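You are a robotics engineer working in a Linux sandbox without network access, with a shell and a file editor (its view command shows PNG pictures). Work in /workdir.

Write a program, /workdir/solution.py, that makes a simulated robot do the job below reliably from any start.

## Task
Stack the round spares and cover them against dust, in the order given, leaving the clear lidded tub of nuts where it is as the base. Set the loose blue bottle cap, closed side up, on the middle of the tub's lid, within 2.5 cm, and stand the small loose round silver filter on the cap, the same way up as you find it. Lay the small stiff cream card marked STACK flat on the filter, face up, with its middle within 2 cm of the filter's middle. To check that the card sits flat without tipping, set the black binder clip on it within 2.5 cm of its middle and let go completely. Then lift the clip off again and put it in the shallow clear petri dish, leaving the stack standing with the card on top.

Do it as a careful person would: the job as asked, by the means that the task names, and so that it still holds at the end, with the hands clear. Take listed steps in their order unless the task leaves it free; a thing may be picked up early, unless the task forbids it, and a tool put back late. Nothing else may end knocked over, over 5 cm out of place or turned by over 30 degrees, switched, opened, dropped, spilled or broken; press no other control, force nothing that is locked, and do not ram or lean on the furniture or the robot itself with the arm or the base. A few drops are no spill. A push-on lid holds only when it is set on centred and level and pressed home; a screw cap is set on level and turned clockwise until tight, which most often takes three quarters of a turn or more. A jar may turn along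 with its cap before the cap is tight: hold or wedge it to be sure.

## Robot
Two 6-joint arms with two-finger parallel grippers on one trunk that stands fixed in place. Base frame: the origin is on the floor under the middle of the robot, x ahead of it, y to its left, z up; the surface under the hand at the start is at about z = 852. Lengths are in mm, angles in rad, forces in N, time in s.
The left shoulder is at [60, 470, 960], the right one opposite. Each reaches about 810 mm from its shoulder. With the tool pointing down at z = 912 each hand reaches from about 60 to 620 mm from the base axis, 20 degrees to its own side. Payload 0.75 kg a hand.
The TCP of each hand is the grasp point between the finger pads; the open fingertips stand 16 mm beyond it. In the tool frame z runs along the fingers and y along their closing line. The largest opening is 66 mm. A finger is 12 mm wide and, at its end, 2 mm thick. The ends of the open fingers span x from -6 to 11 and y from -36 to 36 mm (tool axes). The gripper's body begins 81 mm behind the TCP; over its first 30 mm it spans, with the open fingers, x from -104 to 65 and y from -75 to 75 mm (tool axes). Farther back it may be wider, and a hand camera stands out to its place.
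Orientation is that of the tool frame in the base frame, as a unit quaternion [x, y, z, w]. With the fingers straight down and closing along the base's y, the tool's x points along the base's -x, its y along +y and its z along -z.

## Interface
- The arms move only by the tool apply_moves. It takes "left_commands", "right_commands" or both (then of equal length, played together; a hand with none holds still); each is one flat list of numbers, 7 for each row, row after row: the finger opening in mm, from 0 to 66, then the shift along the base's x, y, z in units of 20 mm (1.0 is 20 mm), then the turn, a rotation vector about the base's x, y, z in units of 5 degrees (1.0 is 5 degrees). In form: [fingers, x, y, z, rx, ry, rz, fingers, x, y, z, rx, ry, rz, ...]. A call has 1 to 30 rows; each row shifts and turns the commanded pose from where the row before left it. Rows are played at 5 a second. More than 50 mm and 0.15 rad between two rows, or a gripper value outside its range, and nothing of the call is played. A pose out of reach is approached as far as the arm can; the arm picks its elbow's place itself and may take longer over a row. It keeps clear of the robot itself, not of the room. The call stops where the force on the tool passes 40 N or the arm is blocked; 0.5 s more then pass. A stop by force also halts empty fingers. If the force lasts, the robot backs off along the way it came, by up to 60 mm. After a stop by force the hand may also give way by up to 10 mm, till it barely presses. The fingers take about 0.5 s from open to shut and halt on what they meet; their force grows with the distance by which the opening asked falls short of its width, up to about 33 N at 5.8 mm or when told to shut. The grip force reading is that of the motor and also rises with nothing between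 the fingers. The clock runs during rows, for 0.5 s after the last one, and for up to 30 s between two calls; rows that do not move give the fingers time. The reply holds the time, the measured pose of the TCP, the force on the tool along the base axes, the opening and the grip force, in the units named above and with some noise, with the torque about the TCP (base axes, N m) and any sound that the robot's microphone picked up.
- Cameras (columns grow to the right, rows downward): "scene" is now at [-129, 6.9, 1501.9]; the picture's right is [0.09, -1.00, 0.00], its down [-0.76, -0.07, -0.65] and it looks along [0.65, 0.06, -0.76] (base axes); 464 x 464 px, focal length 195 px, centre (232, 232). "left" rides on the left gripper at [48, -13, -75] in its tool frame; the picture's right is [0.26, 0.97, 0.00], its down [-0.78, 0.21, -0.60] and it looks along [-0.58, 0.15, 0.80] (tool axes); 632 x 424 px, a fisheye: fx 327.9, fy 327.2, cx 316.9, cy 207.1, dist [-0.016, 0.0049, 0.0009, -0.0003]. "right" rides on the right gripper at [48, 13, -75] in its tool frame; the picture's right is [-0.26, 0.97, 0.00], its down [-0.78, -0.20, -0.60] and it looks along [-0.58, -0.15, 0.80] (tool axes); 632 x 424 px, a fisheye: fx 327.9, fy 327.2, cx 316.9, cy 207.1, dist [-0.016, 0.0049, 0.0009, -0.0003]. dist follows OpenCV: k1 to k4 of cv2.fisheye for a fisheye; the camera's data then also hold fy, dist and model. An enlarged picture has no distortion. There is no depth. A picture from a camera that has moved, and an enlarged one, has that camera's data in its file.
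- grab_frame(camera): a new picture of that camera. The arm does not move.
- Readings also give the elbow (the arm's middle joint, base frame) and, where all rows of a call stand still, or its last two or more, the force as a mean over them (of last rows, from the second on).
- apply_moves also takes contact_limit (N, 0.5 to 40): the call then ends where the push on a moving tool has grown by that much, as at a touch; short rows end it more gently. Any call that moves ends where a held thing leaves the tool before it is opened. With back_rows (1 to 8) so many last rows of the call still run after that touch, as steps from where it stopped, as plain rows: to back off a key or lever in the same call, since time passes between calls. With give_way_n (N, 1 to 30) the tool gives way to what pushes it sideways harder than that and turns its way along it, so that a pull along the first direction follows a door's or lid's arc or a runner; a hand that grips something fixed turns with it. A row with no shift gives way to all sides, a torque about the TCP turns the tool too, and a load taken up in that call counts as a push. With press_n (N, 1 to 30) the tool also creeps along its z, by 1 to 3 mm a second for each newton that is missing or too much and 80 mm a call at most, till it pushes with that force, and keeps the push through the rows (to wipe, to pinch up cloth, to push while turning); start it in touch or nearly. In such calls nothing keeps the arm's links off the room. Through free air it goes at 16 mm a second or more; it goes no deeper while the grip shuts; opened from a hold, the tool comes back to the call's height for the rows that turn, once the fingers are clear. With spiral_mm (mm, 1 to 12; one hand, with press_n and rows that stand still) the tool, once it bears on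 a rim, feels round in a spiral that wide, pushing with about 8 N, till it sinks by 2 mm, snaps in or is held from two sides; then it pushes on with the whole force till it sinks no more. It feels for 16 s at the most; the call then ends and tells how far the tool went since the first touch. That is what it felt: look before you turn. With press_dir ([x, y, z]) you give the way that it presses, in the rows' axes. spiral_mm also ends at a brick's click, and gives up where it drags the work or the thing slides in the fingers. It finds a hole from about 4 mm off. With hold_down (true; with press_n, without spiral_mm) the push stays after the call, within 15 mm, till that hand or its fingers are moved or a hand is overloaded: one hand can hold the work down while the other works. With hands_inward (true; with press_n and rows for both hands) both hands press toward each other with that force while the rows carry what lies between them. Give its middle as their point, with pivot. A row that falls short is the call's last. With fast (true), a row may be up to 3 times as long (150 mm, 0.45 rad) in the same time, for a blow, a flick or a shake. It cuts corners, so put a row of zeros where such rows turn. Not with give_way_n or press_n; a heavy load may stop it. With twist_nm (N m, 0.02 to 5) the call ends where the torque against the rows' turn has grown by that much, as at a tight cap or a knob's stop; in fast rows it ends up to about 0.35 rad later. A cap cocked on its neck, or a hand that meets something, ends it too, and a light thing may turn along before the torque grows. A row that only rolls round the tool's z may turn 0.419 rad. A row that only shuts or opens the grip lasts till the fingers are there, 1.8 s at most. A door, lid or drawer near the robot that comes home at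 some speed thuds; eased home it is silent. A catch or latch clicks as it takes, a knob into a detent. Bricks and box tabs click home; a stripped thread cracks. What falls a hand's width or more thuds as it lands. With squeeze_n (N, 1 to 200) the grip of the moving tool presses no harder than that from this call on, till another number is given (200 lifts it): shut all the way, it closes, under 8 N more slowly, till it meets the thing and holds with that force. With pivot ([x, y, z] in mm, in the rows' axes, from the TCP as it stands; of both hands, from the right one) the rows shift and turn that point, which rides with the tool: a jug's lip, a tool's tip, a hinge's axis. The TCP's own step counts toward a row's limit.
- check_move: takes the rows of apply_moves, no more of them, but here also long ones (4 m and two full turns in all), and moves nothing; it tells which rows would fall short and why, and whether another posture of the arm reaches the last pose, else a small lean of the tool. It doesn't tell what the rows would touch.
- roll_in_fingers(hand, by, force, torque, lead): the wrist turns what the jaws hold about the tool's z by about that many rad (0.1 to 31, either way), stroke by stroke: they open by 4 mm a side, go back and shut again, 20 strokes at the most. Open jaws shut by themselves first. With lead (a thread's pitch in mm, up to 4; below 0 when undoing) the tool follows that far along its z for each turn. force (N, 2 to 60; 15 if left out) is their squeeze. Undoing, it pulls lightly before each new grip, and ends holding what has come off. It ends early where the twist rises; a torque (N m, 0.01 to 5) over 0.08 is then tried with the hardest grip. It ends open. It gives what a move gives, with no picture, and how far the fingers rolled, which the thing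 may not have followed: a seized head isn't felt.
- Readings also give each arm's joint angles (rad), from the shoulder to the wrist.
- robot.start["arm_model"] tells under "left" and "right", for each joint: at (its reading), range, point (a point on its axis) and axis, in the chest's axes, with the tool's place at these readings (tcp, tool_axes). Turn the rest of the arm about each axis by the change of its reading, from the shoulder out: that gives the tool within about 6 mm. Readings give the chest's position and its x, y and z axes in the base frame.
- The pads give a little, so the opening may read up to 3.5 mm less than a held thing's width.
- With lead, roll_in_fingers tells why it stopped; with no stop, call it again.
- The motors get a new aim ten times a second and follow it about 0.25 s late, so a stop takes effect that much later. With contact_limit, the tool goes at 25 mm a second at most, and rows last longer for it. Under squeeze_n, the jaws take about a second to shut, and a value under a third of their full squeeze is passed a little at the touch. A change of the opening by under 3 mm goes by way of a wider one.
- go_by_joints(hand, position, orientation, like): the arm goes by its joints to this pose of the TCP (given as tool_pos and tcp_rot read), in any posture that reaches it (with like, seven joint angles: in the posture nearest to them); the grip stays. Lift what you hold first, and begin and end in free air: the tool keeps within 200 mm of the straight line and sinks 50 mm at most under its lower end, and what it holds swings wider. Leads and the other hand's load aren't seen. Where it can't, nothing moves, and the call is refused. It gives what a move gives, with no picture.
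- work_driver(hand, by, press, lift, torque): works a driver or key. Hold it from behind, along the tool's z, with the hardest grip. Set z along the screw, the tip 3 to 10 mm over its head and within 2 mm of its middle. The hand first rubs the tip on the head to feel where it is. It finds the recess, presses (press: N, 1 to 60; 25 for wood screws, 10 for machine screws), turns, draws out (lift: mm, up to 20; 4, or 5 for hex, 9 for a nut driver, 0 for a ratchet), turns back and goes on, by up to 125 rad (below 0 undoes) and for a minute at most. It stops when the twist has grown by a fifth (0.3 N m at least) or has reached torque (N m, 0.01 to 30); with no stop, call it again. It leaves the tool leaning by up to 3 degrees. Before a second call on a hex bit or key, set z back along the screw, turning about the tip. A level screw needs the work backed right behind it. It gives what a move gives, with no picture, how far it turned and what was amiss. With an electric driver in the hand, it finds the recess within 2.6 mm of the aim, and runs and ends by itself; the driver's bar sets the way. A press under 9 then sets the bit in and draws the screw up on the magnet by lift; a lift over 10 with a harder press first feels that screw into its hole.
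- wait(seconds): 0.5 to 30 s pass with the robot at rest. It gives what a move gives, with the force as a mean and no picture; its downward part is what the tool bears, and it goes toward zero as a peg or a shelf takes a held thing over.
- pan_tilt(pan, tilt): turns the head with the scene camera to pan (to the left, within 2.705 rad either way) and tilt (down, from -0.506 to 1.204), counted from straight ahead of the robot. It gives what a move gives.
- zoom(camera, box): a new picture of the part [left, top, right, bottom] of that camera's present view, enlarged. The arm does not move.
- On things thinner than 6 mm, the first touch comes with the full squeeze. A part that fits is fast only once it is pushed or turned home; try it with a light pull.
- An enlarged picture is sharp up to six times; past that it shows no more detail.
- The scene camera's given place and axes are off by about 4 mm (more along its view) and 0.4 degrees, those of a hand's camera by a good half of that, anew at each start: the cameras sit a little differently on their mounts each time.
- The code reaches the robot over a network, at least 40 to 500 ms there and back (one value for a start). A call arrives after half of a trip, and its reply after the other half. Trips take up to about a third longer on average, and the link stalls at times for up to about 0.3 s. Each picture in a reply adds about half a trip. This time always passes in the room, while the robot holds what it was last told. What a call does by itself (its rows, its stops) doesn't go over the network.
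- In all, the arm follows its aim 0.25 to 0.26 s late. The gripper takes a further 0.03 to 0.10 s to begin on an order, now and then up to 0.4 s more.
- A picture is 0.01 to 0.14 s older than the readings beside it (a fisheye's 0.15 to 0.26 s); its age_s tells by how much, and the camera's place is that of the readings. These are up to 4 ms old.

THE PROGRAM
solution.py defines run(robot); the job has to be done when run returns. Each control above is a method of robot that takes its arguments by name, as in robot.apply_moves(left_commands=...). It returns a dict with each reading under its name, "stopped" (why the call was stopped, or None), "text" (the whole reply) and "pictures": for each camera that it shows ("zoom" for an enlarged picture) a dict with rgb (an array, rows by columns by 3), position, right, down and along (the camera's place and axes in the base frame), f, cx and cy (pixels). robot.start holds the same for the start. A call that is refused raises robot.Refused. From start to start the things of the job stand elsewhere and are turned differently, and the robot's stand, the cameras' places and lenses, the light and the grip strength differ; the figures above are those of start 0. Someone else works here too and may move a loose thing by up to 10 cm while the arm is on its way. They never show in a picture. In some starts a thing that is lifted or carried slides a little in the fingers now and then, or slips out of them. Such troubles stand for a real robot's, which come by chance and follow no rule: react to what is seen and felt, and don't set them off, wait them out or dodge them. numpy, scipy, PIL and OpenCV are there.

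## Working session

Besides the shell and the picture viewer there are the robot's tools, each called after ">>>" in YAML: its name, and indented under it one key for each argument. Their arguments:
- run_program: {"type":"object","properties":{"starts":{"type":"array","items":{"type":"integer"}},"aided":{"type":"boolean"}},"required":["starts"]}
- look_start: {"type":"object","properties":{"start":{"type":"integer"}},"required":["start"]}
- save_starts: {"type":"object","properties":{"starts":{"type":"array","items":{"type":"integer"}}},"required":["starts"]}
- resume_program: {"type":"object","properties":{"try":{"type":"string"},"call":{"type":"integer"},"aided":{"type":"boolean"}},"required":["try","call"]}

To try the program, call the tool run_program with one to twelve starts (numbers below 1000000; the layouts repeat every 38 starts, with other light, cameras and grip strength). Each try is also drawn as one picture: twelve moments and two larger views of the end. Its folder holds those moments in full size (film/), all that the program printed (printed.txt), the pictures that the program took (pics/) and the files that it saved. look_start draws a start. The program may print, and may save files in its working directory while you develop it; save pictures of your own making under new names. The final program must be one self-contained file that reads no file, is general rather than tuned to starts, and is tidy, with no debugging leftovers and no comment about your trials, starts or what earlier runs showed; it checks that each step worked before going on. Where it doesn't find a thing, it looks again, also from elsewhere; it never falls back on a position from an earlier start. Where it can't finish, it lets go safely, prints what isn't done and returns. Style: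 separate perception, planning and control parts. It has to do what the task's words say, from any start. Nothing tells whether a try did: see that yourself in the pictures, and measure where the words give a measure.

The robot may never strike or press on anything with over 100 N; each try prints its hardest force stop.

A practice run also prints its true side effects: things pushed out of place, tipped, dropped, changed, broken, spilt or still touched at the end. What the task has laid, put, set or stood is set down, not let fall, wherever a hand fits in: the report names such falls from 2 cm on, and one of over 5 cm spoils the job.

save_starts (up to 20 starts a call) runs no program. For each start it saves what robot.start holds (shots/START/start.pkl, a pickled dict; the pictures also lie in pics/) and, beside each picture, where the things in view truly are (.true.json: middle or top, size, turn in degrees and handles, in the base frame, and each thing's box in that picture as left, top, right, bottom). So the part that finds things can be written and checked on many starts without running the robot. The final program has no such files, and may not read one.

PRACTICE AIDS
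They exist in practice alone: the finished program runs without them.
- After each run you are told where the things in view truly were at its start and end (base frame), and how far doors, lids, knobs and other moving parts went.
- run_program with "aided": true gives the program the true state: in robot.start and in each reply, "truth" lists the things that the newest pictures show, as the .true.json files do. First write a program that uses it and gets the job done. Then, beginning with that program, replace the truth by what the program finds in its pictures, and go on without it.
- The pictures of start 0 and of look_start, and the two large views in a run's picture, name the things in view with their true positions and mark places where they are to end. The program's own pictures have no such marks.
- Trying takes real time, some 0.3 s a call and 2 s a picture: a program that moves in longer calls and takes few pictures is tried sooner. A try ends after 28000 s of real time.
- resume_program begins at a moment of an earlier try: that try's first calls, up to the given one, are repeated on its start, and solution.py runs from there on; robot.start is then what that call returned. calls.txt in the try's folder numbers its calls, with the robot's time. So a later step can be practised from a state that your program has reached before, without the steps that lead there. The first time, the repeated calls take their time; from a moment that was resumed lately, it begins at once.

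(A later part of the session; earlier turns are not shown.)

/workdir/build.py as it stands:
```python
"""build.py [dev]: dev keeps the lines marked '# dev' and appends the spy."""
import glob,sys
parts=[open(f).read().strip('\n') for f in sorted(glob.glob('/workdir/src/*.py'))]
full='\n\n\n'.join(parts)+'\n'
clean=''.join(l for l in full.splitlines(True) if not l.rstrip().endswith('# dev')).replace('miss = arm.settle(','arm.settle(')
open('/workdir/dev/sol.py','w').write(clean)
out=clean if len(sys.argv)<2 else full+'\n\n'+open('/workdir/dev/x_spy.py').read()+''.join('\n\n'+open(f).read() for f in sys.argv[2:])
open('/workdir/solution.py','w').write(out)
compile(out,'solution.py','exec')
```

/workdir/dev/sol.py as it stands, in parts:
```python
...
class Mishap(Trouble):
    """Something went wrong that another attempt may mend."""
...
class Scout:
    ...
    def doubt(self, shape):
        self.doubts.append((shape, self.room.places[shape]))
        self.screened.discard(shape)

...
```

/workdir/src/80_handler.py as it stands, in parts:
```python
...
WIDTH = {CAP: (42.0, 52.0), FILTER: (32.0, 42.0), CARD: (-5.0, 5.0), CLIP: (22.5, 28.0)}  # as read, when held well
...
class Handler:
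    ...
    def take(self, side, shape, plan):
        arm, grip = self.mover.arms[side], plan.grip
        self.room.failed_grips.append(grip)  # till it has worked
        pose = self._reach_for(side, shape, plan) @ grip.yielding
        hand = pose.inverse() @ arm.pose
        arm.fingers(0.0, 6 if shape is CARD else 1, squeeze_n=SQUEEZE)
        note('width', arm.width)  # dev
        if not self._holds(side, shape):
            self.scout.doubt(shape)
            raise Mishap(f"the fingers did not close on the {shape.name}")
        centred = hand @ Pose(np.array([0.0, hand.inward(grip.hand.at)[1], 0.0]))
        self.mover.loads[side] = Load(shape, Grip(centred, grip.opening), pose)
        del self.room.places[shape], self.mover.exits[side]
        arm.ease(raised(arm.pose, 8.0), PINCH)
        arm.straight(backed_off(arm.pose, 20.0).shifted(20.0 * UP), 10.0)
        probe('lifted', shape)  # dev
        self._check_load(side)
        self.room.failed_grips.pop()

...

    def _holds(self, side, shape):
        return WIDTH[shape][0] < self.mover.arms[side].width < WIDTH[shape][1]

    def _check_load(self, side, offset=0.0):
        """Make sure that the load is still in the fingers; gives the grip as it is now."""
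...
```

```bash
cd /workdir; python3 - <<'E'
p='src/80_handler.py'; s=open(p).read()
s=s.replace('''        if not self._holds(side, shape):
            self.scout.doubt(shape)
            raise Mishap(f"the fingers did not close on the {shape.name}")
''','''        if arm.width < WIDTH[shape][0]:
            self.scout.doubt(shape)
            raise Mishap(f"the fingers missed the {shape.name}")
        if arm.width > WIDTH[shape][1]:
            self.scout.screened.discard(shape)
            raise Mishap(f"the fingers did not close squarely on the {shape.name}")
''')
s=s.replace('''    def _holds(self, side, shape):
        return WIDTH[shape][0] < self.mover.arms[side].width < WIDTH[shape][1]

''','')
open(p,'w').write(s)
E
grep -n "_holds" src/80_handler.py; python3 build.py dev
```

```text
(no output)
```

>>> run_program:
  starts: [78,86,87,88,89,90,91,92,93,94,95,97]
  aided: true

```text
start 78: the program ran to its end; ended at 580 s after 255 calls; force stops 0; side effects: none; picture: runs/033_start78/film.png
truly, at the start (base frame, mm): cap middle [600.0, 250.0, 865.0], turned -90.0 degrees; tub lid middle [435.0, 42.0, 973.0], turned 167.0 degrees; spare filter middle [424.0, 308.0, 863.0], turned 78.0 degrees; sample card middle [420.0, -205.0, 918.0], turned -90.0 degrees; binder clip middle [481.0, -87.0, 858.0], turned 51.0 degrees; weighing dish top [454.0, 217.0, 856.0], turned 18.0 degrees; tub of tube nuts middle [435.0, 42.0, 911.0], turned 167.0 degrees; petri dish middle [454.0, 217.0, 859.0], turned 18.0 degrees; clip jaw middle [480.0, -86.0, 864.0], turned to -0.0 degrees (shut 0.0, open 35.0); box of nitrile gloves middle [420.0, -270.0, 885.0], turned -90.0 degrees; mains connector middle [554.0, -61.0, 860.0], turned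 0.0 degrees; tool drawer middle [443.0, 220.0, 719.0], slid to 0.0 (shut 0.0, open 360.0); result slip middle [547.0, -290.0, 852.0], its own corners [[522.0, -210.0, 852.0], [522.0, -370.0, 852.0], [572.0, -370.0, 853.0], [572.0, -210.0, 852.0]], 100% lying open; pen middle [587.0, -300.0, 857.0], turned -90.0 degrees; calibration record middle [662.0, -97.0, 852.0], its own corners [[588.0, 8.0, 852.0], [588.0, -202.0, 852.0], [736.0, -202.0, 852.0], [736.0, 8.0, 853.0]], 100% lying open
truly, at the end (base frame, mm): cap middle [436.0, 42.0, 987.0], turned -134.0 degrees; tub lid middle [433.0, 44.0, 973.0], turned 167.0 degrees; spare filter middle [436.0, 41.0, 1011.0], turned 72.0 degrees; sample card middle [436.0, 41.0, 1023.0], turned -66.0 degrees; binder clip middle [461.0, 222.0, 862.0], turned 100.0 degrees; weighing dish top [451.0, 223.0, 856.0], turned 18.0 degrees; box of nitrile gloves middle [406.0, -271.0, 885.0], turned -86.0 degrees; left toolbox latch middle [582.0, -389.0, 991.0], turned to -0.0 degrees (shut 0.0, open 100.0); right lid latch middle [298.0, 685.0, 978.0], turned to 90.0 degrees (shut 0.0, open 90.0); clip jaw middle [460.0, 222.0, 868.0], turned to -0.0 degrees (shut 0.0, open 35.0); petri dish middle [451.0, 223.0, 859.0], turned 18.0 degrees
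truly, parts that move: clip jaw turns from 0 (shut) to 35 (open) degrees: -0 at the start, -0 to -0 on the way, -0 at the end; tool drawer slides from 0 (shut) to 360 (open) mm: 0 at the start, 0 to 0 on the way, 0 at the end; right lid latch turns from 0 (shut) to 90 (open) degrees: 90 at the start, 90 to 90 on the way, 90 at the end; toolbox lid turns from 0 (shut) to 105 (open) degrees: -0 at the start, -0 to -0 on the way, -0 at the end; toolbox handle turns from 0 (shut) to 95 (open) degrees: -0 at the start, -0 to -0 on the way, -0 at the end; right toolbox latch turns from 0 (shut) to 100 (open) degrees: -0 at the start, -0 to -0 on the way, -0 at the end; left toolbox latch turns from 0 (shut) to 100 (open) degrees: -0 at the start, -0 to -0 on the way, -0 at the end
The stack stands with the card on top, and the clip is in the dish.

start 86: the program ran to its end; ended at 425 s after 233 calls; force stops 0; side effects: none; picture: runs/033_start86/film.png
truly, at the start (base frame, mm): cap middle [550.0, 250.0, 865.0], turned -90.0 degrees; tub lid middle [617.0, 95.0, 973.0], turned -118.0 degrees; spare filter middle [457.0, 140.0, 863.0], turned 115.0 degrees; sample card middle [370.0, -205.0, 918.0], turned -90.0 degrees; binder clip middle [389.0, -108.0, 858.0], turned -60.0 degrees; weighing dish top [274.0, 181.0, 856.0], turned 143.0 degrees; petri dish middle [274.0, 181.0, 859.0], turned 143.0 degrees; clip jaw middle [390.0, -108.0, 864.0], turned to -0.0 degrees (shut 0.0, open 35.0); box of nitrile gloves middle [370.0, -270.0, 885.0], turned -90.0 degrees; mains connector middle [504.0, -61.0, 860.0], turned 0.0 degrees; tub of tube nuts middle [617.0, 95.0, 911.0], turned -118.0 degrees; tube nut middle [598.0, 98.0, 862.0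], turned -26.0 degrees; result slip middle [497.0, -290.0, 852.0], its own corners [[472.0, -210.0, 852.0], [472.0, -370.0, 852.0], [522.0, -370.0, 853.0], [522.0, -210.0, 852.0]], 100% lying open; tool drawer middle [393.0, 220.0, 719.0], slid to 0.0 (shut 0.0, open 360.0); tube nut middle [608.0, 78.0, 862.0], turned -118.0 degrees; left toolbox latch middle [532.0, -389.0, 991.0], turned to -0.0 degrees (shut 0.0, open 100.0)
truly, at the end (base frame, mm): cap middle [619.0, 96.0, 987.0], turned -124.0 degrees; tub lid middle [614.0, 96.0, 973.0], turned -117.0 degrees; spare filter middle [617.0, 95.0, 1011.0], turned 92.0 degrees; sample card middle [615.0, 96.0, 1023.0], turned -62.0 degrees; binder clip middle [275.0, 176.0, 862.0], turned 7.0 degrees; weighing dish top [276.0, 181.0, 856.0], turned 143.0 degrees; left toolbox latch middle [532.0, -389.0, 991.0], turned to -0.0 degrees (shut 0.0, open 100.0); box of nitrile gloves middle [370.0, -270.0, 885.0], turned -90.0 degrees; clip jaw middle [275.0, 177.0, 868.0], turned to -0.0 degrees (shut 0.0, open 35.0); petri dish middle [276.0, 181.0, 859.0], turned 143.0 degrees; mains adaptor middle [504.0, -436.0, 873.0], turned -90.0 degrees; toolbox lid middle [629.0, -510.0, 1020.0], turned to -0.0 degrees (shut 0.0, open 105.0); right toolbox latch middle [542.0, -629.0, 991.0], turned to -0.0 degrees (shut 0.0, open 100.0); toolbox handle middle [648.0, -509.0, 1033.0], turned to -0.0 degrees (shut 0.0, open 95.0); result slip middle [497.0, -290.0, 852.0], its own corners [[472.0, -210.0, 852.0], [472.0, -370.0, 852.0], [522.0, -370.0, 853.0], [522.0, -210.0, 852.0]], 100% lying open; adaptor connector middle [490.0, -555.0, 860.0], turned -90.0 degrees
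truly, parts that move: clip jaw turns from 0 (shut) to 35 (open) degrees: -0 at the start, -0 to 1.7 on the way, -0 at the end; tool drawer slides from 0 (shut) to 360 (open) mm: 0 at the start, 0 to 0 on the way, 0 at the end; left toolbox latch turns from 0 (shut) to 100 (open) degrees: -0 at the start, -0 to -0 on the way, -0 at the end; right lid latch turns from 0 (shut) to 90 (open) degrees: 90 at the start, 90 to 90 on the way, 90 at the end; toolbox lid turns from 0 (shut) to 105 (open) degrees: -0 at the start, -0 to -0 on the way, -0 at the end; toolbox handle turns from 0 (shut) to 95 (open) degrees: -0 at the start, -0 to -0 on the way, -0 at the end; right toolbox latch turns from 0 (shut) to 100 (open) degrees: -0 at the start, -0 to -0 on the way, -0 at the end
The stack stands with the card on top, and the clip is in the dish.

start 87: the program ran to its end; ended at 418 s after 225 calls; force stops 0; side effects: new filter tipped; picture: runs/033_start87/film.png
truly, at the start (base frame, mm): cap middle [650.0, 300.0, 865.0], turned -90.0 degrees; tub lid middle [664.0, 173.0, 973.0], turned 154.0 degrees; spare filter middle [557.0, 365.0, 863.0], turned -85.0 degrees; sample card middle [470.0, -155.0, 918.0], turned -90.0 degrees; binder clip middle [553.0, -28.0, 858.0], turned 41.0 degrees; weighing dish top [483.0, 157.0, 856.0], turned 15.0 degrees; pump button middle [323.0, 797.0, 1042.0], slid to -0.0 (shut 0.0, open 2.0); right lid latch middle [348.0, 735.0, 978.0], turned to 90.0 degrees (shut 0.0, open 90.0); printer flap middle [322.0, 845.0, 985.0], turned to 0.0 degrees (shut 0.0, open 80.0); print button middle [325.0, 892.0, 1042.0], slid to -0.0 (shut 0.0, open 2.0); box of nitrile gloves middle [470.0, -220.0,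 885.0], turned -90.0 degrees; analyser lid middle [380.0, 982.0, 1181.0], turned to 183.5 degrees (shut 0.0, open 184.0); clip jaw middle [552.0, -27.0, 864.0], turned to -0.0 degrees (shut 0.0, open 35.0); petri dish middle [483.0, 157.0, 859.0], turned 15.0 degrees; mains connector middle [604.0, -11.0, 860.0], turned 0.0 degrees; left fuse cap middle [324.0, 1063.0, 915.0], turned -91.0 degrees
truly, at the end (base frame, mm): cap middle [659.0, 173.0, 987.0], turned -51.0 degrees; tub lid middle [662.0, 175.0, 973.0], turned 154.0 degrees; spare filter middle [658.0, 173.0, 1011.0], turned -42.0 degrees; sample card middle [655.0, 173.0, 1023.0], turned -61.0 degrees; binder clip middle [485.0, 152.0, 862.0], turned 23.0 degrees; weighing dish top [481.0, 156.0, 856.0], turned 15.0 degrees; box of nitrile gloves middle [470.0, -220.0, 885.0], turned -90.0 degrees; left toolbox latch middle [632.0, -339.0, 991.0], turned to -0.0 degrees (shut 0.0, open 100.0); right lid latch middle [348.0, 735.0, 978.0], turned to 90.0 degrees (shut 0.0, open 90.0)
truly, parts that move: pump button slides from 0 (shut) to 2 (open) mm: -0 at the start, -0 to -0 on the way, -0 at the end; right lid latch turns from 0 (shut) to 90 (open) degrees: 90 at the start, 90 to 90 on the way, 90 at the end; printer flap turns from 0 (shut) to 80 (open) degrees: 0 at the start, 0 to 0 on the way, 0 at the end; print button slides from 0 (shut) to 2 (open) mm: -0 at the start, -0 to -0 on the way, -0 at the end; analyser lid turns from 0 (shut) to 184 (open) degrees: 183.5 at the start, 183.5 to 183.5 on the way, 183.5 at the end; clip jaw turns from 0 (shut) to 35 (open) degrees: -0 at the start, -0 to -0 on the way, -0 at the end; left toolbox latch turns from 0 (shut) to 100 (open) degrees: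 -0 at the start, -0 to -0 on the way, -0 at the end; toolbox lid turns from 0 (shut) to 105 (open) degrees: -0 at the start, -0 to -0 on the way, -0 at the end
Trouble: the left hand has lost what it held
The stack stands with the card on top, and the clip is in the dish.

start 88: the program ran to its end; ended at 504 s after 234 calls; force stops 0; side effects: none; picture: runs/033_start88/film.png
truly, at the start (base frame, mm): cap middle [550.0, 200.0, 865.0], turned -90.0 degrees; tub lid middle [547.0, 85.0, 973.0], turned 174.0 degrees; spare filter middle [312.0, 156.0, 863.0], turned 47.0 degrees; sample card middle [370.0, -255.0, 918.0], turned -90.0 degrees; binder clip middle [460.0, -121.0, 858.0], turned 163.0 degrees; weighing dish top [352.0, -9.0, 856.0], turned 51.0 degrees; petri dish middle [352.0, -9.0, 859.0], turned 51.0 degrees; clip jaw middle [459.0, -122.0, 864.0], turned to -0.0 degrees (shut 0.0, open 35.0); box of nitrile gloves middle [370.0, -320.0, 885.0], turned -90.0 degrees; tub of tube nuts middle [547.0, 85.0, 911.0], turned 174.0 degrees; mains connector middle [504.0, -111.0, 860.0], turned 0.0 degrees; tube nut middle [528.0, 87.0, 862.0], turned 174.0 degrees; tube nut middle [539.0, 68.0, 862.0], turned -163.0 degrees; tube nut middle [543.0, 103.0, 862.0], turned -94.0 degrees; result slip middle [497.0, -340.0, 852.0], its own corners [[472.0, -260.0, 852.0], [472.0, -420.0, 852.0], [522.0, -420.0, 853.0], [522.0, -260.0, 852.0]], 100% lying open; tool drawer middle [393.0, 170.0, 719.0], slid to 0.0 (shut 0.0, open 360.0)
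truly, at the end (base frame, mm): cap middle [545.0, 84.0, 987.0], turned -83.0 degrees; tub lid middle [542.0, 90.0, 973.0], turned 173.0 degrees; spare filter middle [543.0, 86.0, 1011.0], turned 31.0 degrees; sample card middle [543.0, 87.0, 1023.0], turned -59.0 degrees; binder clip middle [352.0, -14.0, 862.0], turned 0.0 degrees; weighing dish top [352.0, -9.0, 856.0], turned 51.0 degrees; left toolbox latch middle [532.0, -439.0, 991.0], turned to -0.0 degrees (shut 0.0, open 100.0); box of nitrile gloves middle [370.0, -320.0, 885.0], turned -90.0 degrees; right lid latch middle [248.0, 635.0, 978.0], turned to 90.0 degrees (shut 0.0, open 90.0); tube cap middle [588.0, 468.0, 953.0], turned -90.0 degrees; mains adaptor middle [504.0, -486.0, 873.0], turned -90.0 degrees; result slip middle [497.0, -340.0, 852.0], its own corners [[472.0, -260.0, 852.0], [472.0, -420.0, 852.0], [522.0, -420.0, 853.0], [522.0, -260.0, 852.0]], 100% lying open; tube cap middle [588.0, 510.0, 953.0], turned -90.0 degrees; toolbox lid middle [629.0, -560.0, 1020.0], turned to -0.0 degrees (shut 0.0, open 105.0); printer roll middle [512.0, 500.0, 864.0], turned -90.0 degrees; pen middle [537.0, -350.0, 857.0], turned -90.0 degrees
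truly, parts that move: clip jaw turns from 0 (shut) to 35 (open) degrees: -0 at the start, -0 to -0 on the way, -0 at the end; tool drawer slides from 0 (shut) to 360 (open) mm: 0 at the start, 0 to 0 on the way, 0 at the end; right lid latch turns from 0 (shut) to 90 (open) degrees: 90 at the start, 90 to 90 on the way, 90 at the end; left toolbox latch turns from 0 (shut) to 100 (open) degrees: -0 at the start, -0 to -0 on the way, -0 at the end; toolbox lid turns from 0 (shut) to 105 (open) degrees: -0 at the start, -0 to -0 on the way, -0 at the end; toolbox handle turns from 0 (shut) to 95 (open) degrees: -0 at the start, -0 to -0 on the way, -0 at the end; printer flap turns from 0 (shut) to 80 (open) degrees: 0 at the start, 0 to 0 on the way, 0 at the end
The stack stands with the card on top, and the clip is in the dish.

start 89: the program ran to its end; ended at 475 s after 271 calls; force stops 0; side effects: none; picture: runs/033_start89/film.png
truly, at the start (base frame, mm): cap middle [550.0, 250.0, 865.0], turned -90.0 degrees; tub lid middle [622.0, 99.0, 973.0], turned -3.0 degrees; spare filter middle [453.0, 388.0, 863.0], turned 23.0 degrees; sample card middle [370.0, -205.0, 918.0], turned -90.0 degrees; binder clip middle [420.0, -95.0, 858.0], turned 139.0 degrees; weighing dish top [412.0, -5.0, 856.0], turned 104.0 degrees; clip jaw middle [419.0, -96.0, 864.0], turned to -0.0 degrees (shut 0.0, open 35.0); petri dish middle [412.0, -5.0, 859.0], turned 104.0 degrees; box of nitrile gloves middle [370.0, -270.0, 885.0], turned -90.0 degrees; mains connector middle [504.0, -61.0, 860.0], turned 0.0 degrees; tub of tube nuts middle [622.0, 99.0, 911.0], turned -3.0 degrees; result slip middle [497.0, -290.0, 852.0], its own corners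 [[472.0, -210.0, 852.0], [472.0, -370.0, 852.0], [522.0, -370.0, 853.0], [522.0, -210.0, 852.0]], 100% lying open; tool drawer middle [393.0, 220.0, 719.0], slid to 0.0 (shut 0.0, open 360.0); left toolbox latch middle [532.0, -389.0, 991.0], turned to -0.0 degrees (shut 0.0, open 100.0); pen middle [537.0, -300.0, 857.0], turned -90.0 degrees; tube nut middle [641.0, 98.0, 862.0], turned -3.0 degrees
truly, at the end (base frame, mm): cap middle [619.0, 100.0, 987.0], turned -120.0 degrees; tub lid middle [619.0, 101.0, 973.0], turned -3.0 degrees; spare filter middle [620.0, 100.0, 1011.0], turned -27.0 degrees; sample card middle [617.0, 101.0, 1023.0], turned -69.0 degrees; binder clip middle [625.0, 98.0, 1029.0], turned 60.0 degrees; weighing dish top [412.0, -5.0, 856.0], turned 104.0 degrees; left toolbox latch middle [532.0, -389.0, 991.0], turned to -0.0 degrees (shut 0.0, open 100.0); box of nitrile gloves middle [370.0, -270.0, 885.0], turned -90.0 degrees; right lid latch middle [248.0, 685.0, 978.0], turned to 90.0 degrees (shut 0.0, open 90.0); mains adaptor middle [504.0, -436.0, 873.0], turned -90.0 degrees; toolbox lid middle [629.0, -510.0, 1020.0], turned to -0.0 degrees (shut 0.0, open 105.0); right toolbox latch middle [542.0, -629.0, 991.0], turned to -0.0 degrees (shut 0.0, open 100.0); result slip middle [497.0, -290.0, 852.0], its own corners [[472.0, -210.0, 852.0], [472.0, -370.0, 852.0], [522.0, -370.0, 853.0], [522.0, -210.0, 852.0]], 100% lying open; toolbox handle middle [648.0, -509.0, 1033.0], turned to -0.0 degrees (shut 0.0, open 95.0)
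truly, parts that move: clip jaw turns from 0 (shut) to 35 (open) degrees: -0 at the start, -0 to -0 on the way, -0 at the end; tool drawer slides from 0 (shut) to 360 (open) mm: 0 at the start, 0 to 0 on the way, 0 at the end; left toolbox latch turns from 0 (shut) to 100 (open) degrees: -0 at the start, -0 to -0 on the way, -0 at the end; right lid latch turns from 0 (shut) to 90 (open) degrees: 90 at the start, 90 to 90 on the way, 90 at the end; toolbox lid turns from 0 (shut) to 105 (open) degrees: -0 at the start, -0 to -0 on the way, -0 at the end; toolbox handle turns from 0 (shut) to 95 (open) degrees: -0 at the start, -0 to -0 on the way, -0 at the end; right toolbox latch turns from 0 (shut) to 100 (open) degrees: -0 at the start, -0 to -0 on the way, -0 at the end
Stopped: the card cannot be found
Not done: set the clip on the card and let go
Not done: put the clip in the dish
Not done: leave the stack standing with the card on top

start 90: the program ran to its end; ended at 434 s after 198 calls; force stops 0; side effects: none; picture: runs/033_start90/film.png
truly, at the start (base frame, mm): cap middle [550.0, 250.0, 865.0], turned -90.0 degrees; tub lid middle [587.0, 134.0, 973.0], turned 146.0 degrees; spare filter middle [316.0, 267.0, 863.0], turned 42.0 degrees; sample card middle [370.0, -205.0, 918.0], turned -90.0 degrees; binder clip middle [447.0, -56.0, 858.0], turned 148.0 degrees; weighing dish top [339.0, 142.0, 856.0], turned -10.0 degrees; pump button middle [223.0, 747.0, 1042.0], slid to -0.0 (shut 0.0, open 2.0); span key middle [243.0, 842.0, 1128.0], slid to -0.0 (shut 0.0, open 2.0); print button middle [225.0, 842.0, 1042.0], slid to -0.0 (shut 0.0, open 2.0); right lid latch middle [248.0, 685.0, 978.0], turned to 90.0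 degrees (shut 0.0, open 90.0); printer flap middle [222.0, 795.0, 985.0], turned to 0.0 degrees (shut 0.0, open 80.0); analyser lid middle [280.0, 932.0, 1181.0], turned to 183.5 degrees (shut 0.0, open 184.0); clip jaw middle [447.0, -57.0, 864.0], turned to -0.0 degrees (shut 0.0, open 35.0); power button middle [225.0, 813.0, 914.0], slid to -0.0 (shut 0.0, open 2.0); box of nitrile gloves middle [370.0, -270.0, 885.0], turned -90.0 degrees; mains connector middle [504.0, -61.0, 860.0], turned 0.0 degrees
truly, at the end (base frame, mm): cap middle [584.0, 135.0, 987.0], turned -81.0 degrees; tub lid middle [583.0, 137.0, 973.0], turned 146.0 degrees; spare filter middle [586.0, 138.0, 1011.0], turned 13.0 degrees; sample card middle [585.0, 139.0, 1023.0], turned -60.0 degrees; binder clip middle [337.0, 145.0, 862.0], turned -175.0 degrees; weighing dish top [336.0, 142.0, 856.0], turned -10.0 degrees; left toolbox latch middle [532.0, -389.0, 991.0], turned to -0.0 degrees (shut 0.0, open 100.0); box of nitrile gloves middle [370.0, -270.0, 885.0], turned -90.0 degrees; mains adaptor middle [504.0, -436.0, 873.0], turned -90.0 degrees; toolbox lid middle [629.0, -510.0, 1020.0], turned to -0.0 degrees (shut 0.0, open 105.0); right toolbox latch middle [542.0, -629.0, 991.0], turned to -0.0 degrees (shut 0.0, open 100.0); tube cap middle [588.0, 518.0, 953.0], turned -90.0 degrees; clip jaw middle [337.0, 145.0, 868.0], turned to -0.0 degrees (shut 0.0, open 35.0); toolbox handle middle [648.0, -509.0, 1033.0], turned to -0.0 degrees (shut 0.0, open 95.0); result slip middle [497.0, -290.0, 852.0], its own corners [[472.0, -210.0, 852.0], [472.0, -370.0, 852.0], [522.0, -370.0, 853.0], [522.0, -210.0, 852.0]], 100% lying open; petri dish middle [336.0, 142.0, 859.0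], turned -10.0 degrees
truly, parts that move: pump button slides from 0 (shut) to 2 (open) mm: -0 at the start, -0 to -0 on the way, -0 at the end; span key slides from 0 (shut) to 2 (open) mm: -0 at the start, -0 to -0 on the way, -0 at the end; print button slides from 0 (shut) to 2 (open) mm: -0 at the start, -0 to -0 on the way, -0 at the end; right lid latch turns from 0 (shut) to 90 (open) degrees: 90 at the start, 90 to 90 on the way, 90 at the end; printer flap turns from 0 (shut) to 80 (open) degrees: 0 at the start, 0 to 0 on the way, 0 at the end; analyser lid turns from 0 (shut) to 184 (open) degrees: 183.5 at the start, 183.5 to 183.5 on the way, 183.5 at the end; clip jaw turns from 0 (shut) to 35 (open) degrees: -0 at the start, -0 to -0 on the way, -0 at the end; power button slides from 0 (shut) to 2 (open) mm: -0 at the start, -0 to -0 on the way, -0 at the end
The stack stands with the card on top, and the clip is in the dish.

start 91: the program ran to its end; ended at 603 s after 268 calls; force stops 0; side effects: none; picture: runs/033_start91/film.png
truly, at the start (base frame, mm): cap middle [600.0, 250.0, 865.0], turned -90.0 degrees; tub lid middle [688.0, 87.0, 973.0], turned 66.0 degrees; spare filter middle [495.0, 336.0, 863.0], turned -67.0 degrees; sample card middle [420.0, -205.0, 918.0], turned -90.0 degrees; binder clip middle [515.0, -134.0, 858.0], turned 162.0 degrees; weighing dish top [361.0, 56.0, 856.0], turned 3.0 degrees; petri dish middle [361.0, 56.0, 859.0], turned 3.0 degrees; box of nitrile gloves middle [420.0, -270.0, 885.0], turned -90.0 degrees; clip jaw middle [514.0, -134.0, 864.0], turned to -0.0 degrees (shut 0.0, open 35.0); mains connector middle [554.0, -61.0, 860.0], turned 0.0 degrees; tool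 drawer middle [443.0, 220.0, 719.0], slid to 0.0 (shut 0.0, open 360.0); result slip middle [547.0, -290.0, 852.0], its own corners [[522.0, -210.0, 852.0], [522.0, -370.0, 852.0], [572.0, -370.0, 853.0], [572.0, -210.0, 852.0]], 100% lying open; tub of tube nuts middle [688.0, 87.0, 911.0], turned 66.0 degrees; tube nut middle [674.0, 100.0, 862.0], turned 89.0 degrees; tube nut middle [672.0, 77.0, 862.0], turned 112.0 degrees
truly, at the end (base frame, mm): cap middle [674.0, 96.0, 987.0], turned -122.0 degrees; tub lid middle [684.0, 90.0, 973.0], turned 66.0 degrees; spare filter middle [673.0, 98.0, 1011.0], turned -110.0 degrees; sample card middle [671.0, 98.0, 1023.0], turned -62.0 degrees; binder clip middle [371.0, 52.0, 862.0], turned 66.0 degrees; weighing dish top [362.0, 57.0, 856.0], turned 3.0 degrees; box of nitrile gloves middle [420.0, -270.0, 885.0], turned -90.0 degrees; left toolbox latch middle [582.0, -389.0, 991.0], turned to -0.0 degrees (shut 0.0, open 100.0); right lid latch middle [298.0, 685.0, 978.0], turned to 90.0 degrees (shut 0.0, open 90.0); mains adaptor middle [554.0, -436.0, 873.0], turned -90.0 degrees
truly, parts that move: clip jaw turns from 0 (shut) to 35 (open) degrees: -0 at the start, -0 to -0 on the way, -0 at the end; tool drawer slides from 0 (shut) to 360 (open) mm: 0 at the start, 0 to 0 on the way, 0 at the end; right lid latch turns from 0 (shut) to 90 (open) degrees: 90 at the start, 90 to 90 on the way, 90 at the end; toolbox lid turns from 0 (shut) to 105 (open) degrees: -0 at the start, -0 to -0 on the way, -0 at the end; toolbox handle turns from 0 (shut) to 95 (open) degrees: -0 at the start, -0 to -0 on the way, -0 at the end; right toolbox latch turns from 0 (shut) to 100 (open) degrees: -0 at the start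, -0 to -0 on the way, -0 at the end; left toolbox latch turns from 0 (shut) to 100 (open) degrees: -0 at the start, -0 to -0 on the way, -0 at the end
Trouble: the clip could not be set on the card as it was held
The stack stands with the card on top, and the clip is in the dish.

start 92: the program ran to its end; ended at 483 s after 251 calls; force stops 0; side effects: none; picture: runs/033_start92/film.png
truly, at the start (base frame, mm): cap middle [550.0, 250.0, 865.0], turned -90.0 degrees; tub lid middle [628.0, 76.0, 973.0], turned 2.0 degrees; spare filter middle [437.0, 292.0, 863.0], turned -59.0 degrees; sample card middle [370.0, -205.0, 918.0], turned -90.0 degrees; binder clip middle [469.0, -149.0, 858.0], turned -123.0 degrees; weighing dish top [376.0, 71.0, 856.0], turned 89.0 degrees; petri dish middle [376.0, 71.0, 859.0], turned 89.0 degrees; box of nitrile gloves middle [370.0, -270.0, 885.0], turned -90.0 degrees; clip jaw middle [470.0, -149.0, 864.0], turned to -0.0 degrees (shut 0.0, open 35.0); mains connector middle [504.0, -61.0, 860.0], turned 0.0 degrees; result slip middle [497.0, -290.0, 852.0], its own corners [[472.0, -210.0, 852.0], [472.0, -370.0, 852.0], [522.0, -370.0, 853.0], [522.0, -210.0, 852.0]], 100% lying open; left toolbox latch middle [532.0, -389.0, 991.0], turned to -0.0 degrees (shut 0.0, open 100.0); tub of tube nuts middle [628.0, 76.0, 911.0], turned 2.0 degrees; tool drawer middle [393.0, 220.0, 719.0], slid to 0.0 (shut 0.0, open 360.0); tube nut middle [612.0, 87.0, 862.0], turned 48.0 degrees; pen middle [537.0, -300.0, 857.0], turned -90.0 degrees
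truly, at the end (base frame, mm): cap middle [617.0, 84.0, 987.0], turned -75.0 degrees; tub lid middle [627.0, 76.0, 973.0], turned 2.0 degrees; spare filter middle [616.0, 84.0, 1011.0], turned -37.0 degrees; sample card middle [615.0, 85.0, 1023.0], turned -62.0 degrees; binder clip middle [377.0, 65.0, 862.0], turned 1.0 degrees; weighing dish top [374.0, 71.0, 856.0], turned 88.0 degrees; left toolbox latch middle [532.0, -389.0, 991.0], turned to -0.0 degrees (shut 0.0, open 100.0); box of nitrile gloves middle [370.0, -270.0, 885.0], turned -90.0 degrees; right lid latch middle [248.0, 685.0, 978.0], turned to 90.0 degrees (shut 0.0, open 90.0); mains adaptor middle [504.0, -436.0, 873.0], turned -90.0 degrees; toolbox lid middle [629.0, -510.0, 1020.0], turned to -0.0 degrees (shut 0.0, open 105.0); right toolbox latch middle [542.0, -629.0, 991.0], turned to -0.0 degrees (shut 0.0, open 100.0); result slip middle [497.0, -290.0, 852.0], its own corners [[472.0, -210.0, 852.0], [472.0, -370.0, 852.0], [522.0, -370.0, 853.0], [522.0, -210.0, 852.0]], 100% lying open; toolbox handle middle [648.0, -509.0, 1033.0], turned to -0.0 degrees (shut 0.0, open 95.0); tube cap middle [588.0, 518.0, 953.0], turned -90.0 degrees; pen middle [537.0, -300.0, 857.0], turned -90.0 degrees
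truly, parts that move: clip jaw turns from 0 (shut) to 35 (open) degrees: -0 at the start, -0 to -0 on the way, -0 at the end; left toolbox latch turns from 0 (shut) to 100 (open) degrees: -0 at the start, -0 to -0 on the way, -0 at the end; tool drawer slides from 0 (shut) to 360 (open) mm: 0 at the start, 0 to 0 on the way, 0 at the end; right lid latch turns from 0 (shut) to 90 (open) degrees: 90 at the start, 90 to 90 on the way, 90 at the end; toolbox lid turns from 0 (shut) to 105 (open) degrees: -0 at the start, -0 to -0 on the way, -0 at the end; right toolbox latch turns from 0 (shut) to 100 (open) degrees: -0 at the start, -0 to -0 on the way, -0 at the end; toolbox handle turns from 0 (shut) to 95 (open) degrees: -0 at the start, -0 to -0 on the way, -0 at the end
Trouble: the filter is not where it was
The stack stands with the card on top, and the clip is in the dish.

start 93: the program ran to its end; ended at 371 s after 208 calls; force stops 0; side effects: none; picture: runs/033_start93/film.png
truly, at the start (base frame, mm): cap middle [600.0, 200.0, 865.0], turned -90.0 degrees; tub lid middle [542.0, 68.0, 973.0], turned 81.0 degrees; spare filter middle [342.0, 177.0, 863.0], turned -78.0 degrees; sample card middle [420.0, -255.0, 918.0], turned -90.0 degrees; binder clip middle [423.0, -174.0, 858.0], turned 42.0 degrees; weighing dish top [466.0, -63.0, 856.0], turned -97.0 degrees; read key middle [293.0, 755.0, 1128.0], slid to -0.0 (shut 0.0, open 2.0); span key middle [293.0, 792.0, 1128.0], slid to -0.0 (shut 0.0, open 2.0); pump button middle [273.0, 697.0, 1042.0], slid to -0.0 (shut 0.0, open 2.0); printer flap middle [272.0, 745.0, 985.0], turned to 0.0 degrees (shut 0.0, open 80.0); analyser lid middle [330.0, 882.0, 1181.0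], turned to 183.5 degrees (shut 0.0, open 184.0); right lid latch middle [298.0, 635.0, 978.0], turned to 90.0 degrees (shut 0.0, open 90.0); clip jaw middle [422.0, -173.0, 864.0], turned to -0.0 degrees (shut 0.0, open 35.0); box of nitrile gloves middle [420.0, -320.0, 885.0], turned -90.0 degrees; power button middle [275.0, 763.0, 914.0], slid to -0.0 (shut 0.0, open 2.0); petri dish middle [466.0, -63.0, 859.0], turned -97.0 degrees
truly, at the end (base frame, mm): cap middle [540.0, 66.0, 987.0], turned -87.0 degrees; tub lid middle [540.0, 70.0, 973.0], turned 81.0 degrees; spare filter middle [540.0, 66.0, 1011.0], turned -107.0 degrees; sample card middle [541.0, 67.0, 1023.0], turned -76.0 degrees; binder clip middle [471.0, -65.0, 862.0], turned 68.0 degrees; weighing dish top [467.0, -63.0, 856.0], turned -97.0 degrees; right lid latch middle [298.0, 635.0, 978.0], turned to 90.0 degrees (shut 0.0, open 90.0); box of nitrile gloves middle [420.0, -320.0, 885.0], turned -90.0 degrees; left toolbox latch middle [582.0, -439.0, 991.0], turned to -0.0 degrees (shut 0.0, open 100.0); printer flap middle [272.0, 745.0, 985.0], turned to 0.0 degrees (shut 0.0, open 80.0)
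truly, parts that move: read key slides from 0 (shut) to 2 (open) mm: -0 at the start, -0 to -0 on the way, -0 at the end; span key slides from 0 (shut) to 2 (open) mm: -0 at the start, -0 to -0 on the way, -0 at the end; pump button slides from 0 (shut) to 2 (open) mm: -0 at the start, -0 to -0 on the way, -0 at the end; printer flap turns from 0 (shut) to 80 (open) degrees: 0 at the start, 0 to 0 on the way, 0 at the end; analyser lid turns from 0 (shut) to 184 (open) degrees: 183.5 at the start, 183.5 to 183.5 on the way, 183.5 at the end; right lid latch turns from 0 (shut) to 90 (open) degrees: 90 at the start, 90 to 90 on the way, 90 at the end; clip jaw turns from 0 (shut) to 35 (open) degrees: -0 at the start, -0 to -0 on the way, -0 at the end; power button slides from 0 (shut) to 2 (open) mm: -0 at the start, -0 to -0 on the way, -0 at the end
The stack stands with the card on top, and the clip is in the dish.

start 94: the program ran to its end; ended at 384 s after 209 calls; force stops 0; side effects: none; picture: runs/033_start94/film.png
truly, at the start (base frame, mm): cap middle [600.0, 200.0, 865.0], turned -90.0 degrees; tub lid middle [555.0, 73.0, 973.0], turned -18.0 degrees; spare filter middle [438.0, 281.0, 863.0], turned -24.0 degrees; sample card middle [420.0, -255.0, 918.0], turned -90.0 degrees; binder clip middle [448.0, -89.0, 858.0], turned -6.0 degrees; weighing dish top [319.0, 39.0, 856.0], turned 36.0 degrees; read key middle [293.0, 755.0, 1128.0], slid to -0.0 (shut 0.0, open 2.0); span key middle [294.0, 792.0, 1128.0], slid to -0.0 (shut 0.0, open 2.0); pump button middle [274.0, 697.0, 1042.0], slid to -0.0 (shut 0.0, open 2.0); print button middle [275.0, 792.0, 1042.0], slid to -0.0 (shut 0.0, open 2.0); ignite key middle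 [295.0, 867.0, 1128.0], slid to -0.0 (shut 0.0, open 2.0); analyser lid middle [330.0, 882.0, 1181.0], turned to 183.5 degrees (shut 0.0, open 184.0); printer flap middle [273.0, 745.0, 985.0], turned to 0.0 degrees (shut 0.0, open 80.0); right lid latch middle [298.0, 635.0, 978.0], turned to 90.0 degrees (shut 0.0, open 90.0); petri dish middle [319.0, 39.0, 859.0], turned 36.0 degrees; clip jaw middle [448.0, -88.0, 864.0], turned to -0.0 degrees (shut 0.0, open 35.0)
truly, at the end (base frame, mm): cap middle [556.0, 73.0, 987.0], turned -84.0 degrees; tub lid middle [552.0, 76.0, 973.0], turned -19.0 degrees; spare filter middle [556.0, 75.0, 1011.0], turned -53.0 degrees; sample card middle [553.0, 76.0, 1023.0], turned -77.0 degrees; binder clip middle [326.0, 31.0, 862.0], turned -1.0 degrees; weighing dish top [326.0, 40.0, 856.0], turned 36.0 degrees; right lid latch middle [298.0, 635.0, 978.0], turned to 90.0 degrees (shut 0.0, open 90.0); box of nitrile gloves middle [420.0, -320.0, 885.0], turned -90.0 degrees; left toolbox latch middle [582.0, -439.0, 991.0], turned to -0.0 degrees (shut 0.0, open 100.0); printer flap middle [273.0, 745.0, 985.0], turned to 0.0 degrees (shut 0.0, open 80.0)
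truly, parts that move: read key slides from 0 (shut) to 2 (open) mm: -0 at the start, -0 to -0 on the way, -0 at the end; span key slides from 0 (shut) to 2 (open) mm: -0 at the start, -0 to -0 on the way, -0 at the end; pump button slides from 0 (shut) to 2 (open) mm: -0 at the start, -0 to -0 on the way, -0 at the end; print button slides from 0 (shut) to 2 (open) mm: -0 at the start, -0 to -0 on the way, -0 at the end; ignite key slides from 0 (shut) to 2 (open) mm: -0 at the start, -0 to -0 on the way, -0 at the end; analyser lid turns from 0 (shut) to 184 (open) degrees: 183.5 at the start, 183.5 to 183.5 on the way, 183.5 at the end; printer flap turns from 0 (shut) to 80 (open) degrees: 0 at the start, 0 to 0 on the way, 0 at the end; right lid latch turns from 0 (shut) to 90 (open) degrees: 90 at the start, 90 to 90 on the way, 90 at the end
The stack stands with the card on top, and the clip is in the dish.

start 95: the program ran to its end; ended at 717 s after 344 calls; force stops 0; side effects: none; picture: runs/033_start95/film.png
truly, at the start (base frame, mm): cap middle [600.0, 250.0, 865.0], turned -90.0 degrees; tub lid middle [677.0, 127.0, 973.0], turned -168.0 degrees; spare filter middle [531.0, 305.0, 863.0], turned -85.0 degrees; sample card middle [420.0, -205.0, 918.0], turned -90.0 degrees; binder clip middle [476.0, -68.0, 858.0], turned -23.0 degrees; weighing dish top [447.0, 173.0, 856.0], turned 20.0 degrees; pump button middle [274.0, 747.0, 1042.0], slid to -0.0 (shut 0.0, open 2.0); read key middle [293.0, 805.0, 1128.0], slid to -0.0 (shut 0.0, open 2.0); right lid latch middle [298.0, 685.0, 978.0], turned to 90.0 degrees (shut 0.0, open 90.0); span key middle [294.0, 842.0, 1128.0], slid to -0.0 (shut 0.0, open 2.0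); print button middle [275.0, 842.0, 1042.0], slid to -0.0 (shut 0.0, open 2.0); printer flap middle [273.0, 795.0, 985.0], turned to 0.0 degrees (shut 0.0, open 80.0); zero key middle [294.0, 879.0, 1128.0], slid to -0.0 (shut 0.0, open 2.0); power button middle [275.0, 813.0, 914.0], slid to -0.0 (shut 0.0, open 2.0); analyser lid middle [330.0, 932.0, 1181.0], turned to 183.5 degrees (shut 0.0, open 184.0); box of nitrile gloves middle [420.0, -270.0, 885.0], turned -90.0 degrees
truly, at the end (base frame, mm): cap middle [666.0, 133.0, 987.0], turned -129.0 degrees; tub lid middle [677.0, 127.0, 973.0], turned -168.0 degrees; spare filter middle [666.0, 133.0, 1011.0], turned -69.0 degrees; sample card middle [667.0, 134.0, 1023.0], turned -45.0 degrees; binder clip middle [453.0, 168.0, 862.0], turned 32.0 degrees; weighing dish top [450.0, 174.0, 856.0], turned 21.0 degrees; left toolbox latch middle [582.0, -389.0, 991.0], turned to -0.0 degrees (shut 0.0, open 100.0); box of nitrile gloves middle [423.0, -258.0, 885.0], turned -89.0 degrees; right lid latch middle [298.0, 685.0, 978.0], turned to 90.0 degrees (shut 0.0, open 90.0); mains adaptor middle [554.0, -436.0, 873.0], turned -90.0 degrees; clip jaw middle [452.0, 169.0, 868.0], turned to -0.0 degrees (shut 0.0, open 35.0)
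truly, parts that move: pump button slides from 0 (shut) to 2 (open) mm: -0 at the start, -0 to -0 on the way, -0 at the end; read key slides from 0 (shut) to 2 (open) mm: -0 at the start, -0 to -0 on the way, -0 at the end; right lid latch turns from 0 (shut) to 90 (open) degrees: 90 at the start, 90 to 90 on the way, 90 at the end; span key slides from 0 (shut) to 2 (open) mm: -0 at the start, -0 to -0 on the way, -0 at the end; print button slides from 0 (shut) to 2 (open) mm: -0 at the start, -0 to -0 on the way, -0 at the end; printer flap turns from 0 (shut) to 80 (open) degrees: 0 at the start, 0 to 0 on the way, 0 at the end; zero key slides from 0 (shut) to 2 (open) mm: -0 at the start, -0 to -0 on the way, -0 at the end; power button slides from 0 (shut) to 2 (open) mm: -0 at the start, -0 to -0 on the way, -0 at the end
Trouble: the card is not where it was
The stack stands with the card on top, and the clip is in the dish.

start 97: the program ran to its end; ended at 443 s after 232 calls; force stops 0; side effects: none; picture: runs/033_start97/film.png
truly, at the start (base frame, mm): cap middle [600.0, 250.0, 865.0], turned -90.0 degrees; tub lid middle [681.0, 103.0, 973.0], turned 89.0 degrees; spare filter middle [372.0, 292.0, 863.0], turned 91.0 degrees; sample card middle [420.0, -205.0, 918.0], turned -90.0 degrees; binder clip middle [633.0, -256.0, 858.0], turned -153.0 degrees; weighing dish top [347.0, 112.0, 856.0], turned 88.0 degrees; petri dish middle [347.0, 112.0, 859.0], turned 88.0 degrees; box of nitrile gloves middle [420.0, -270.0, 885.0], turned -90.0 degrees; mains connector middle [554.0, -61.0, 860.0], turned 0.0 degrees; tool drawer middle [443.0, 220.0, 719.0], slid to 0.0 (shut 0.0, open 360.0); result slip middle [547.0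, -290.0, 852.0], its own corners [[522.0, -210.0, 852.0], [522.0, -370.0, 852.0], [572.0, -370.0, 853.0], [572.0, -210.0, 852.0]], 100% lying open; tub of tube nuts middle [681.0, 103.0, 911.0], turned 89.0 degrees; left toolbox latch middle [582.0, -389.0, 991.0], turned to -0.0 degrees (shut 0.0, open 100.0); tube nut middle [663.0, 109.0, 862.0], turned 112.0 degrees; tube nut middle [670.0, 88.0, 862.0], turned 135.0 degrees; pen middle [587.0, -300.0, 857.0], turned -90.0 degrees
truly, at the end (base frame, mm): cap middle [669.0, 109.0, 987.0], turned -75.0 degrees; tub lid middle [680.0, 103.0, 973.0], turned 89.0 degrees; spare filter middle [668.0, 110.0, 1011.0], turned 109.0 degrees; sample card middle [666.0, 109.0, 1023.0], turned -61.0 degrees; binder clip middle [345.0, 115.0, 862.0], turned 136.0 degrees; weighing dish top [347.0, 112.0, 856.0], turned 88.0 degrees; left toolbox latch middle [582.0, -389.0, 991.0], turned to -0.0 degrees (shut 0.0, open 100.0); box of nitrile gloves middle [420.0, -270.0, 885.0], turned -90.0 degrees; right lid latch middle [298.0, 685.0, 978.0], turned to 90.0 degrees (shut 0.0, open 90.0); clip jaw middle [344.0, 115.0, 868.0], turned to -0.0 degrees (shut 0.0, open 35.0); mains adaptor middle [554.0, -436.0, 873.0], turned -90.0 degrees
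truly, parts that move: tool drawer slides from 0 (shut) to 360 (open) mm: 0 at the start, 0 to 0 on the way, 0 at the end; left toolbox latch turns from 0 (shut) to 100 (open) degrees: -0 at the start, -0 to -0 on the way, -0 at the end; right lid latch turns from 0 (shut) to 90 (open) degrees: 90 at the start, 90 to 90 on the way, 90 at the end; toolbox lid turns from 0 (shut) to 105 (open) degrees: -0 at the start, -0 to -0 on the way, -0 at the end; toolbox handle turns from 0 (shut) to 95 (open) degrees: -0 at the start, -0 to -0 on the way, -0 at the end; right toolbox latch turns from 0 (shut) to 100 (open) degrees: -0 at the start, -0 to -0 on the way, -0 at the end; clip jaw turns from 0 (shut) to 35 (open) degrees: -0 at the start, -0 to -0 on the way, -0 at the end
Trouble: the left hand has lost what it held
The stack stands with the card on top, and the clip is in the dish.
```

```bash
cd /workdir; tail -32 runs/033_start89/log.txt | grep -v "^ \|^$" | cut -c1-220; echo ----; grep -n -B14 -A14 MISHAP runs/033_start87/log.txt | cut -c1-200
```

```text
[211 t405 v71] again card [(0.33, [625.0, 101.0, 1022.0]), (0.29, [651.0, 241.0, 918.0])]
[220 t405 v71] search card scene [(0.42, [625.0, -147.0, 918.0]), (0.38, [781.0, -70.0, 918.0]), (0.34, [677.0, 70.0, 918.0])]
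[223 t405 v74] again card [(0.33, [625.0, -147.0, 918.0]), (0.32, [672.0, 64.0, 918.0]), (0.25, [767.0, -68.0, 918.0])]
[232 t405 v74] search card scene [(0.38, [470.0, -306.0, 918.0]), (0.37, [736.0, 213.0, 918.0]), (0.36, [528.0, -236.0, 918.0])]
[235 t405 v77] again card [(0.34, [528.0, -235.0, 918.0]), (0.33, [471.0, -307.0, 918.0]), (0.26, [737.0, 214.0, 918.0])]
[241 t432 v77] search card left [(0.39, [517.0, 72.0, 918.0]), (0.35, [746.0, 119.0, 918.0])]
[247 t442 v77] search card right [(0.41, [567.0, -90.0, 918.0]), (0.39, [567.0, -90.0, 918.0]), (0.35, [559.0, 2.0, 918.0])]
[253 t451 v77] search card left [(0.25, [255.0, 151.0, 918.0])]
[259 t458 v77] search card left [(0.04, [317.0, 459.0, 918.0])]
[265 t466 v77] search card right [(0.35, [442.0, -157.0, 918.0]), (0.34, [509.0, -116.0, 918.0]), (0.25, [271.0, -229.0, 918.0])]
[271 t475 v77] search card right [(0.38, [516.0, -326.0, 918.0]), (0.35, [563.0, -130.0, 918.0]), (0.32, [522.0, -258.0, 918.0])]
[271 t475 v77] TROUBLE Traceback (most recent call last):
<run_path>.Trouble: the card cannot be found
[271 t475 v77] cpu 82.42
----
35-[76 t135 v17] eased [-0.03 -0.53  3.87]
36-[77 t135 v18] TRUE down ('cap', ([661.0, 173.0, 988.0], -51.0, 2, [974.0, 1002.0])) ('tub', ([662.0, 174.0, 973.0], 154.0, 0, [970.0, 975.0]))
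37-[81 t146 v19] scene cap 0.84 [ 2.08 -0.2   0.  ] 0.00
38-[81 t146 v19] DONE cap tub
39-[81 t146 v19] TRUE done ('cap', ([661.0, 173.0, 987.0], -51.0, 0, [974.0, 1000.0])) ('tub', ([662.0, 174.0, 973.0], 154.0, 0, [971.0, 974.0]))
40-[82 t146 v20] scene filter 0.78 [0.01 0.   0.  ] 0.00
41-[83 t146 v21] scene cap 0.80 [0.03 0.01 0.  ] 0.00
42-[83 t146 v21] plan filter 1.31
43-[86 t155 v22] close filter 0.71 [-0.08 -1.11 -0.33] 0.00
44-[88 t159 v22] settle 1.26
45-[89 t159 v23] close filter 0.58 [ 0.01 -0.27  0.05] 0.00
46-[90 t164 v23] eased [1.92 0.75 1.08]
47-[91 t166 v23] width 35.60
48-[93 t172 v23] force left [0.0, 0.6, 1.4] q3 1.87
49:[93 t172 v23] MISHAP the left hand has lost what it held
50-[94 t172 v24] TRUE mishap ('filter', ([620.0, 409.0, 863.0], -49.0, 180, [852.0, 874.0])) ('cap', ([661.0, 173.0, 987.0], -51.0, 0, [974.0, 1000.0]))
51-[96 t177 v24] search filter scene [(0.69, [616.0, 416.0, 851.0]), (0.28, [608.0, 411.0, 851.0]), (0.22, [754.0, 493.0, 851.0])]
52-[97 t177 v25] again filter [(0.69, [616.0, 416.0, 851.0])]
53-[98 t177 v26] scene cap 0.80 [-0.   -0.01  0.  ] 0.00
54-[98 t177 v26] plan filter 1.64
55-[101 t186 v27] close filter 0.53 [ 0.43 -1.21 -0.6 ] 0.00
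56-[106 t194 v27] settle 0.34
57-[107 t194 v28] close filter 0.51 [ 0.06 -0.15  0.35] 0.00
58-[108 t199 v28] eased [ 1.16 -0.12  1.32]
59-[109 t201 v28] width 35.40
60-[112 t207 v29] TRUE lifted ('filter', ([613.0, 414.0, 902.0], -49.0, 177, [890.0, 914.0])) ('cap', ([661.0, 173.0, 987.0], -51.0, 0, [974.0, 1000.0]))
61-[113 t207 v30] held filter 0.42 [-0.41 -0.03  2.27] [-1.09 -5.66  1.08] 35.40
62-[113 t207 v30] place filter 1.03
63-[115 t214 v31] close cap 0.65 [-1.05  0.34 -0.44] 0.00
```

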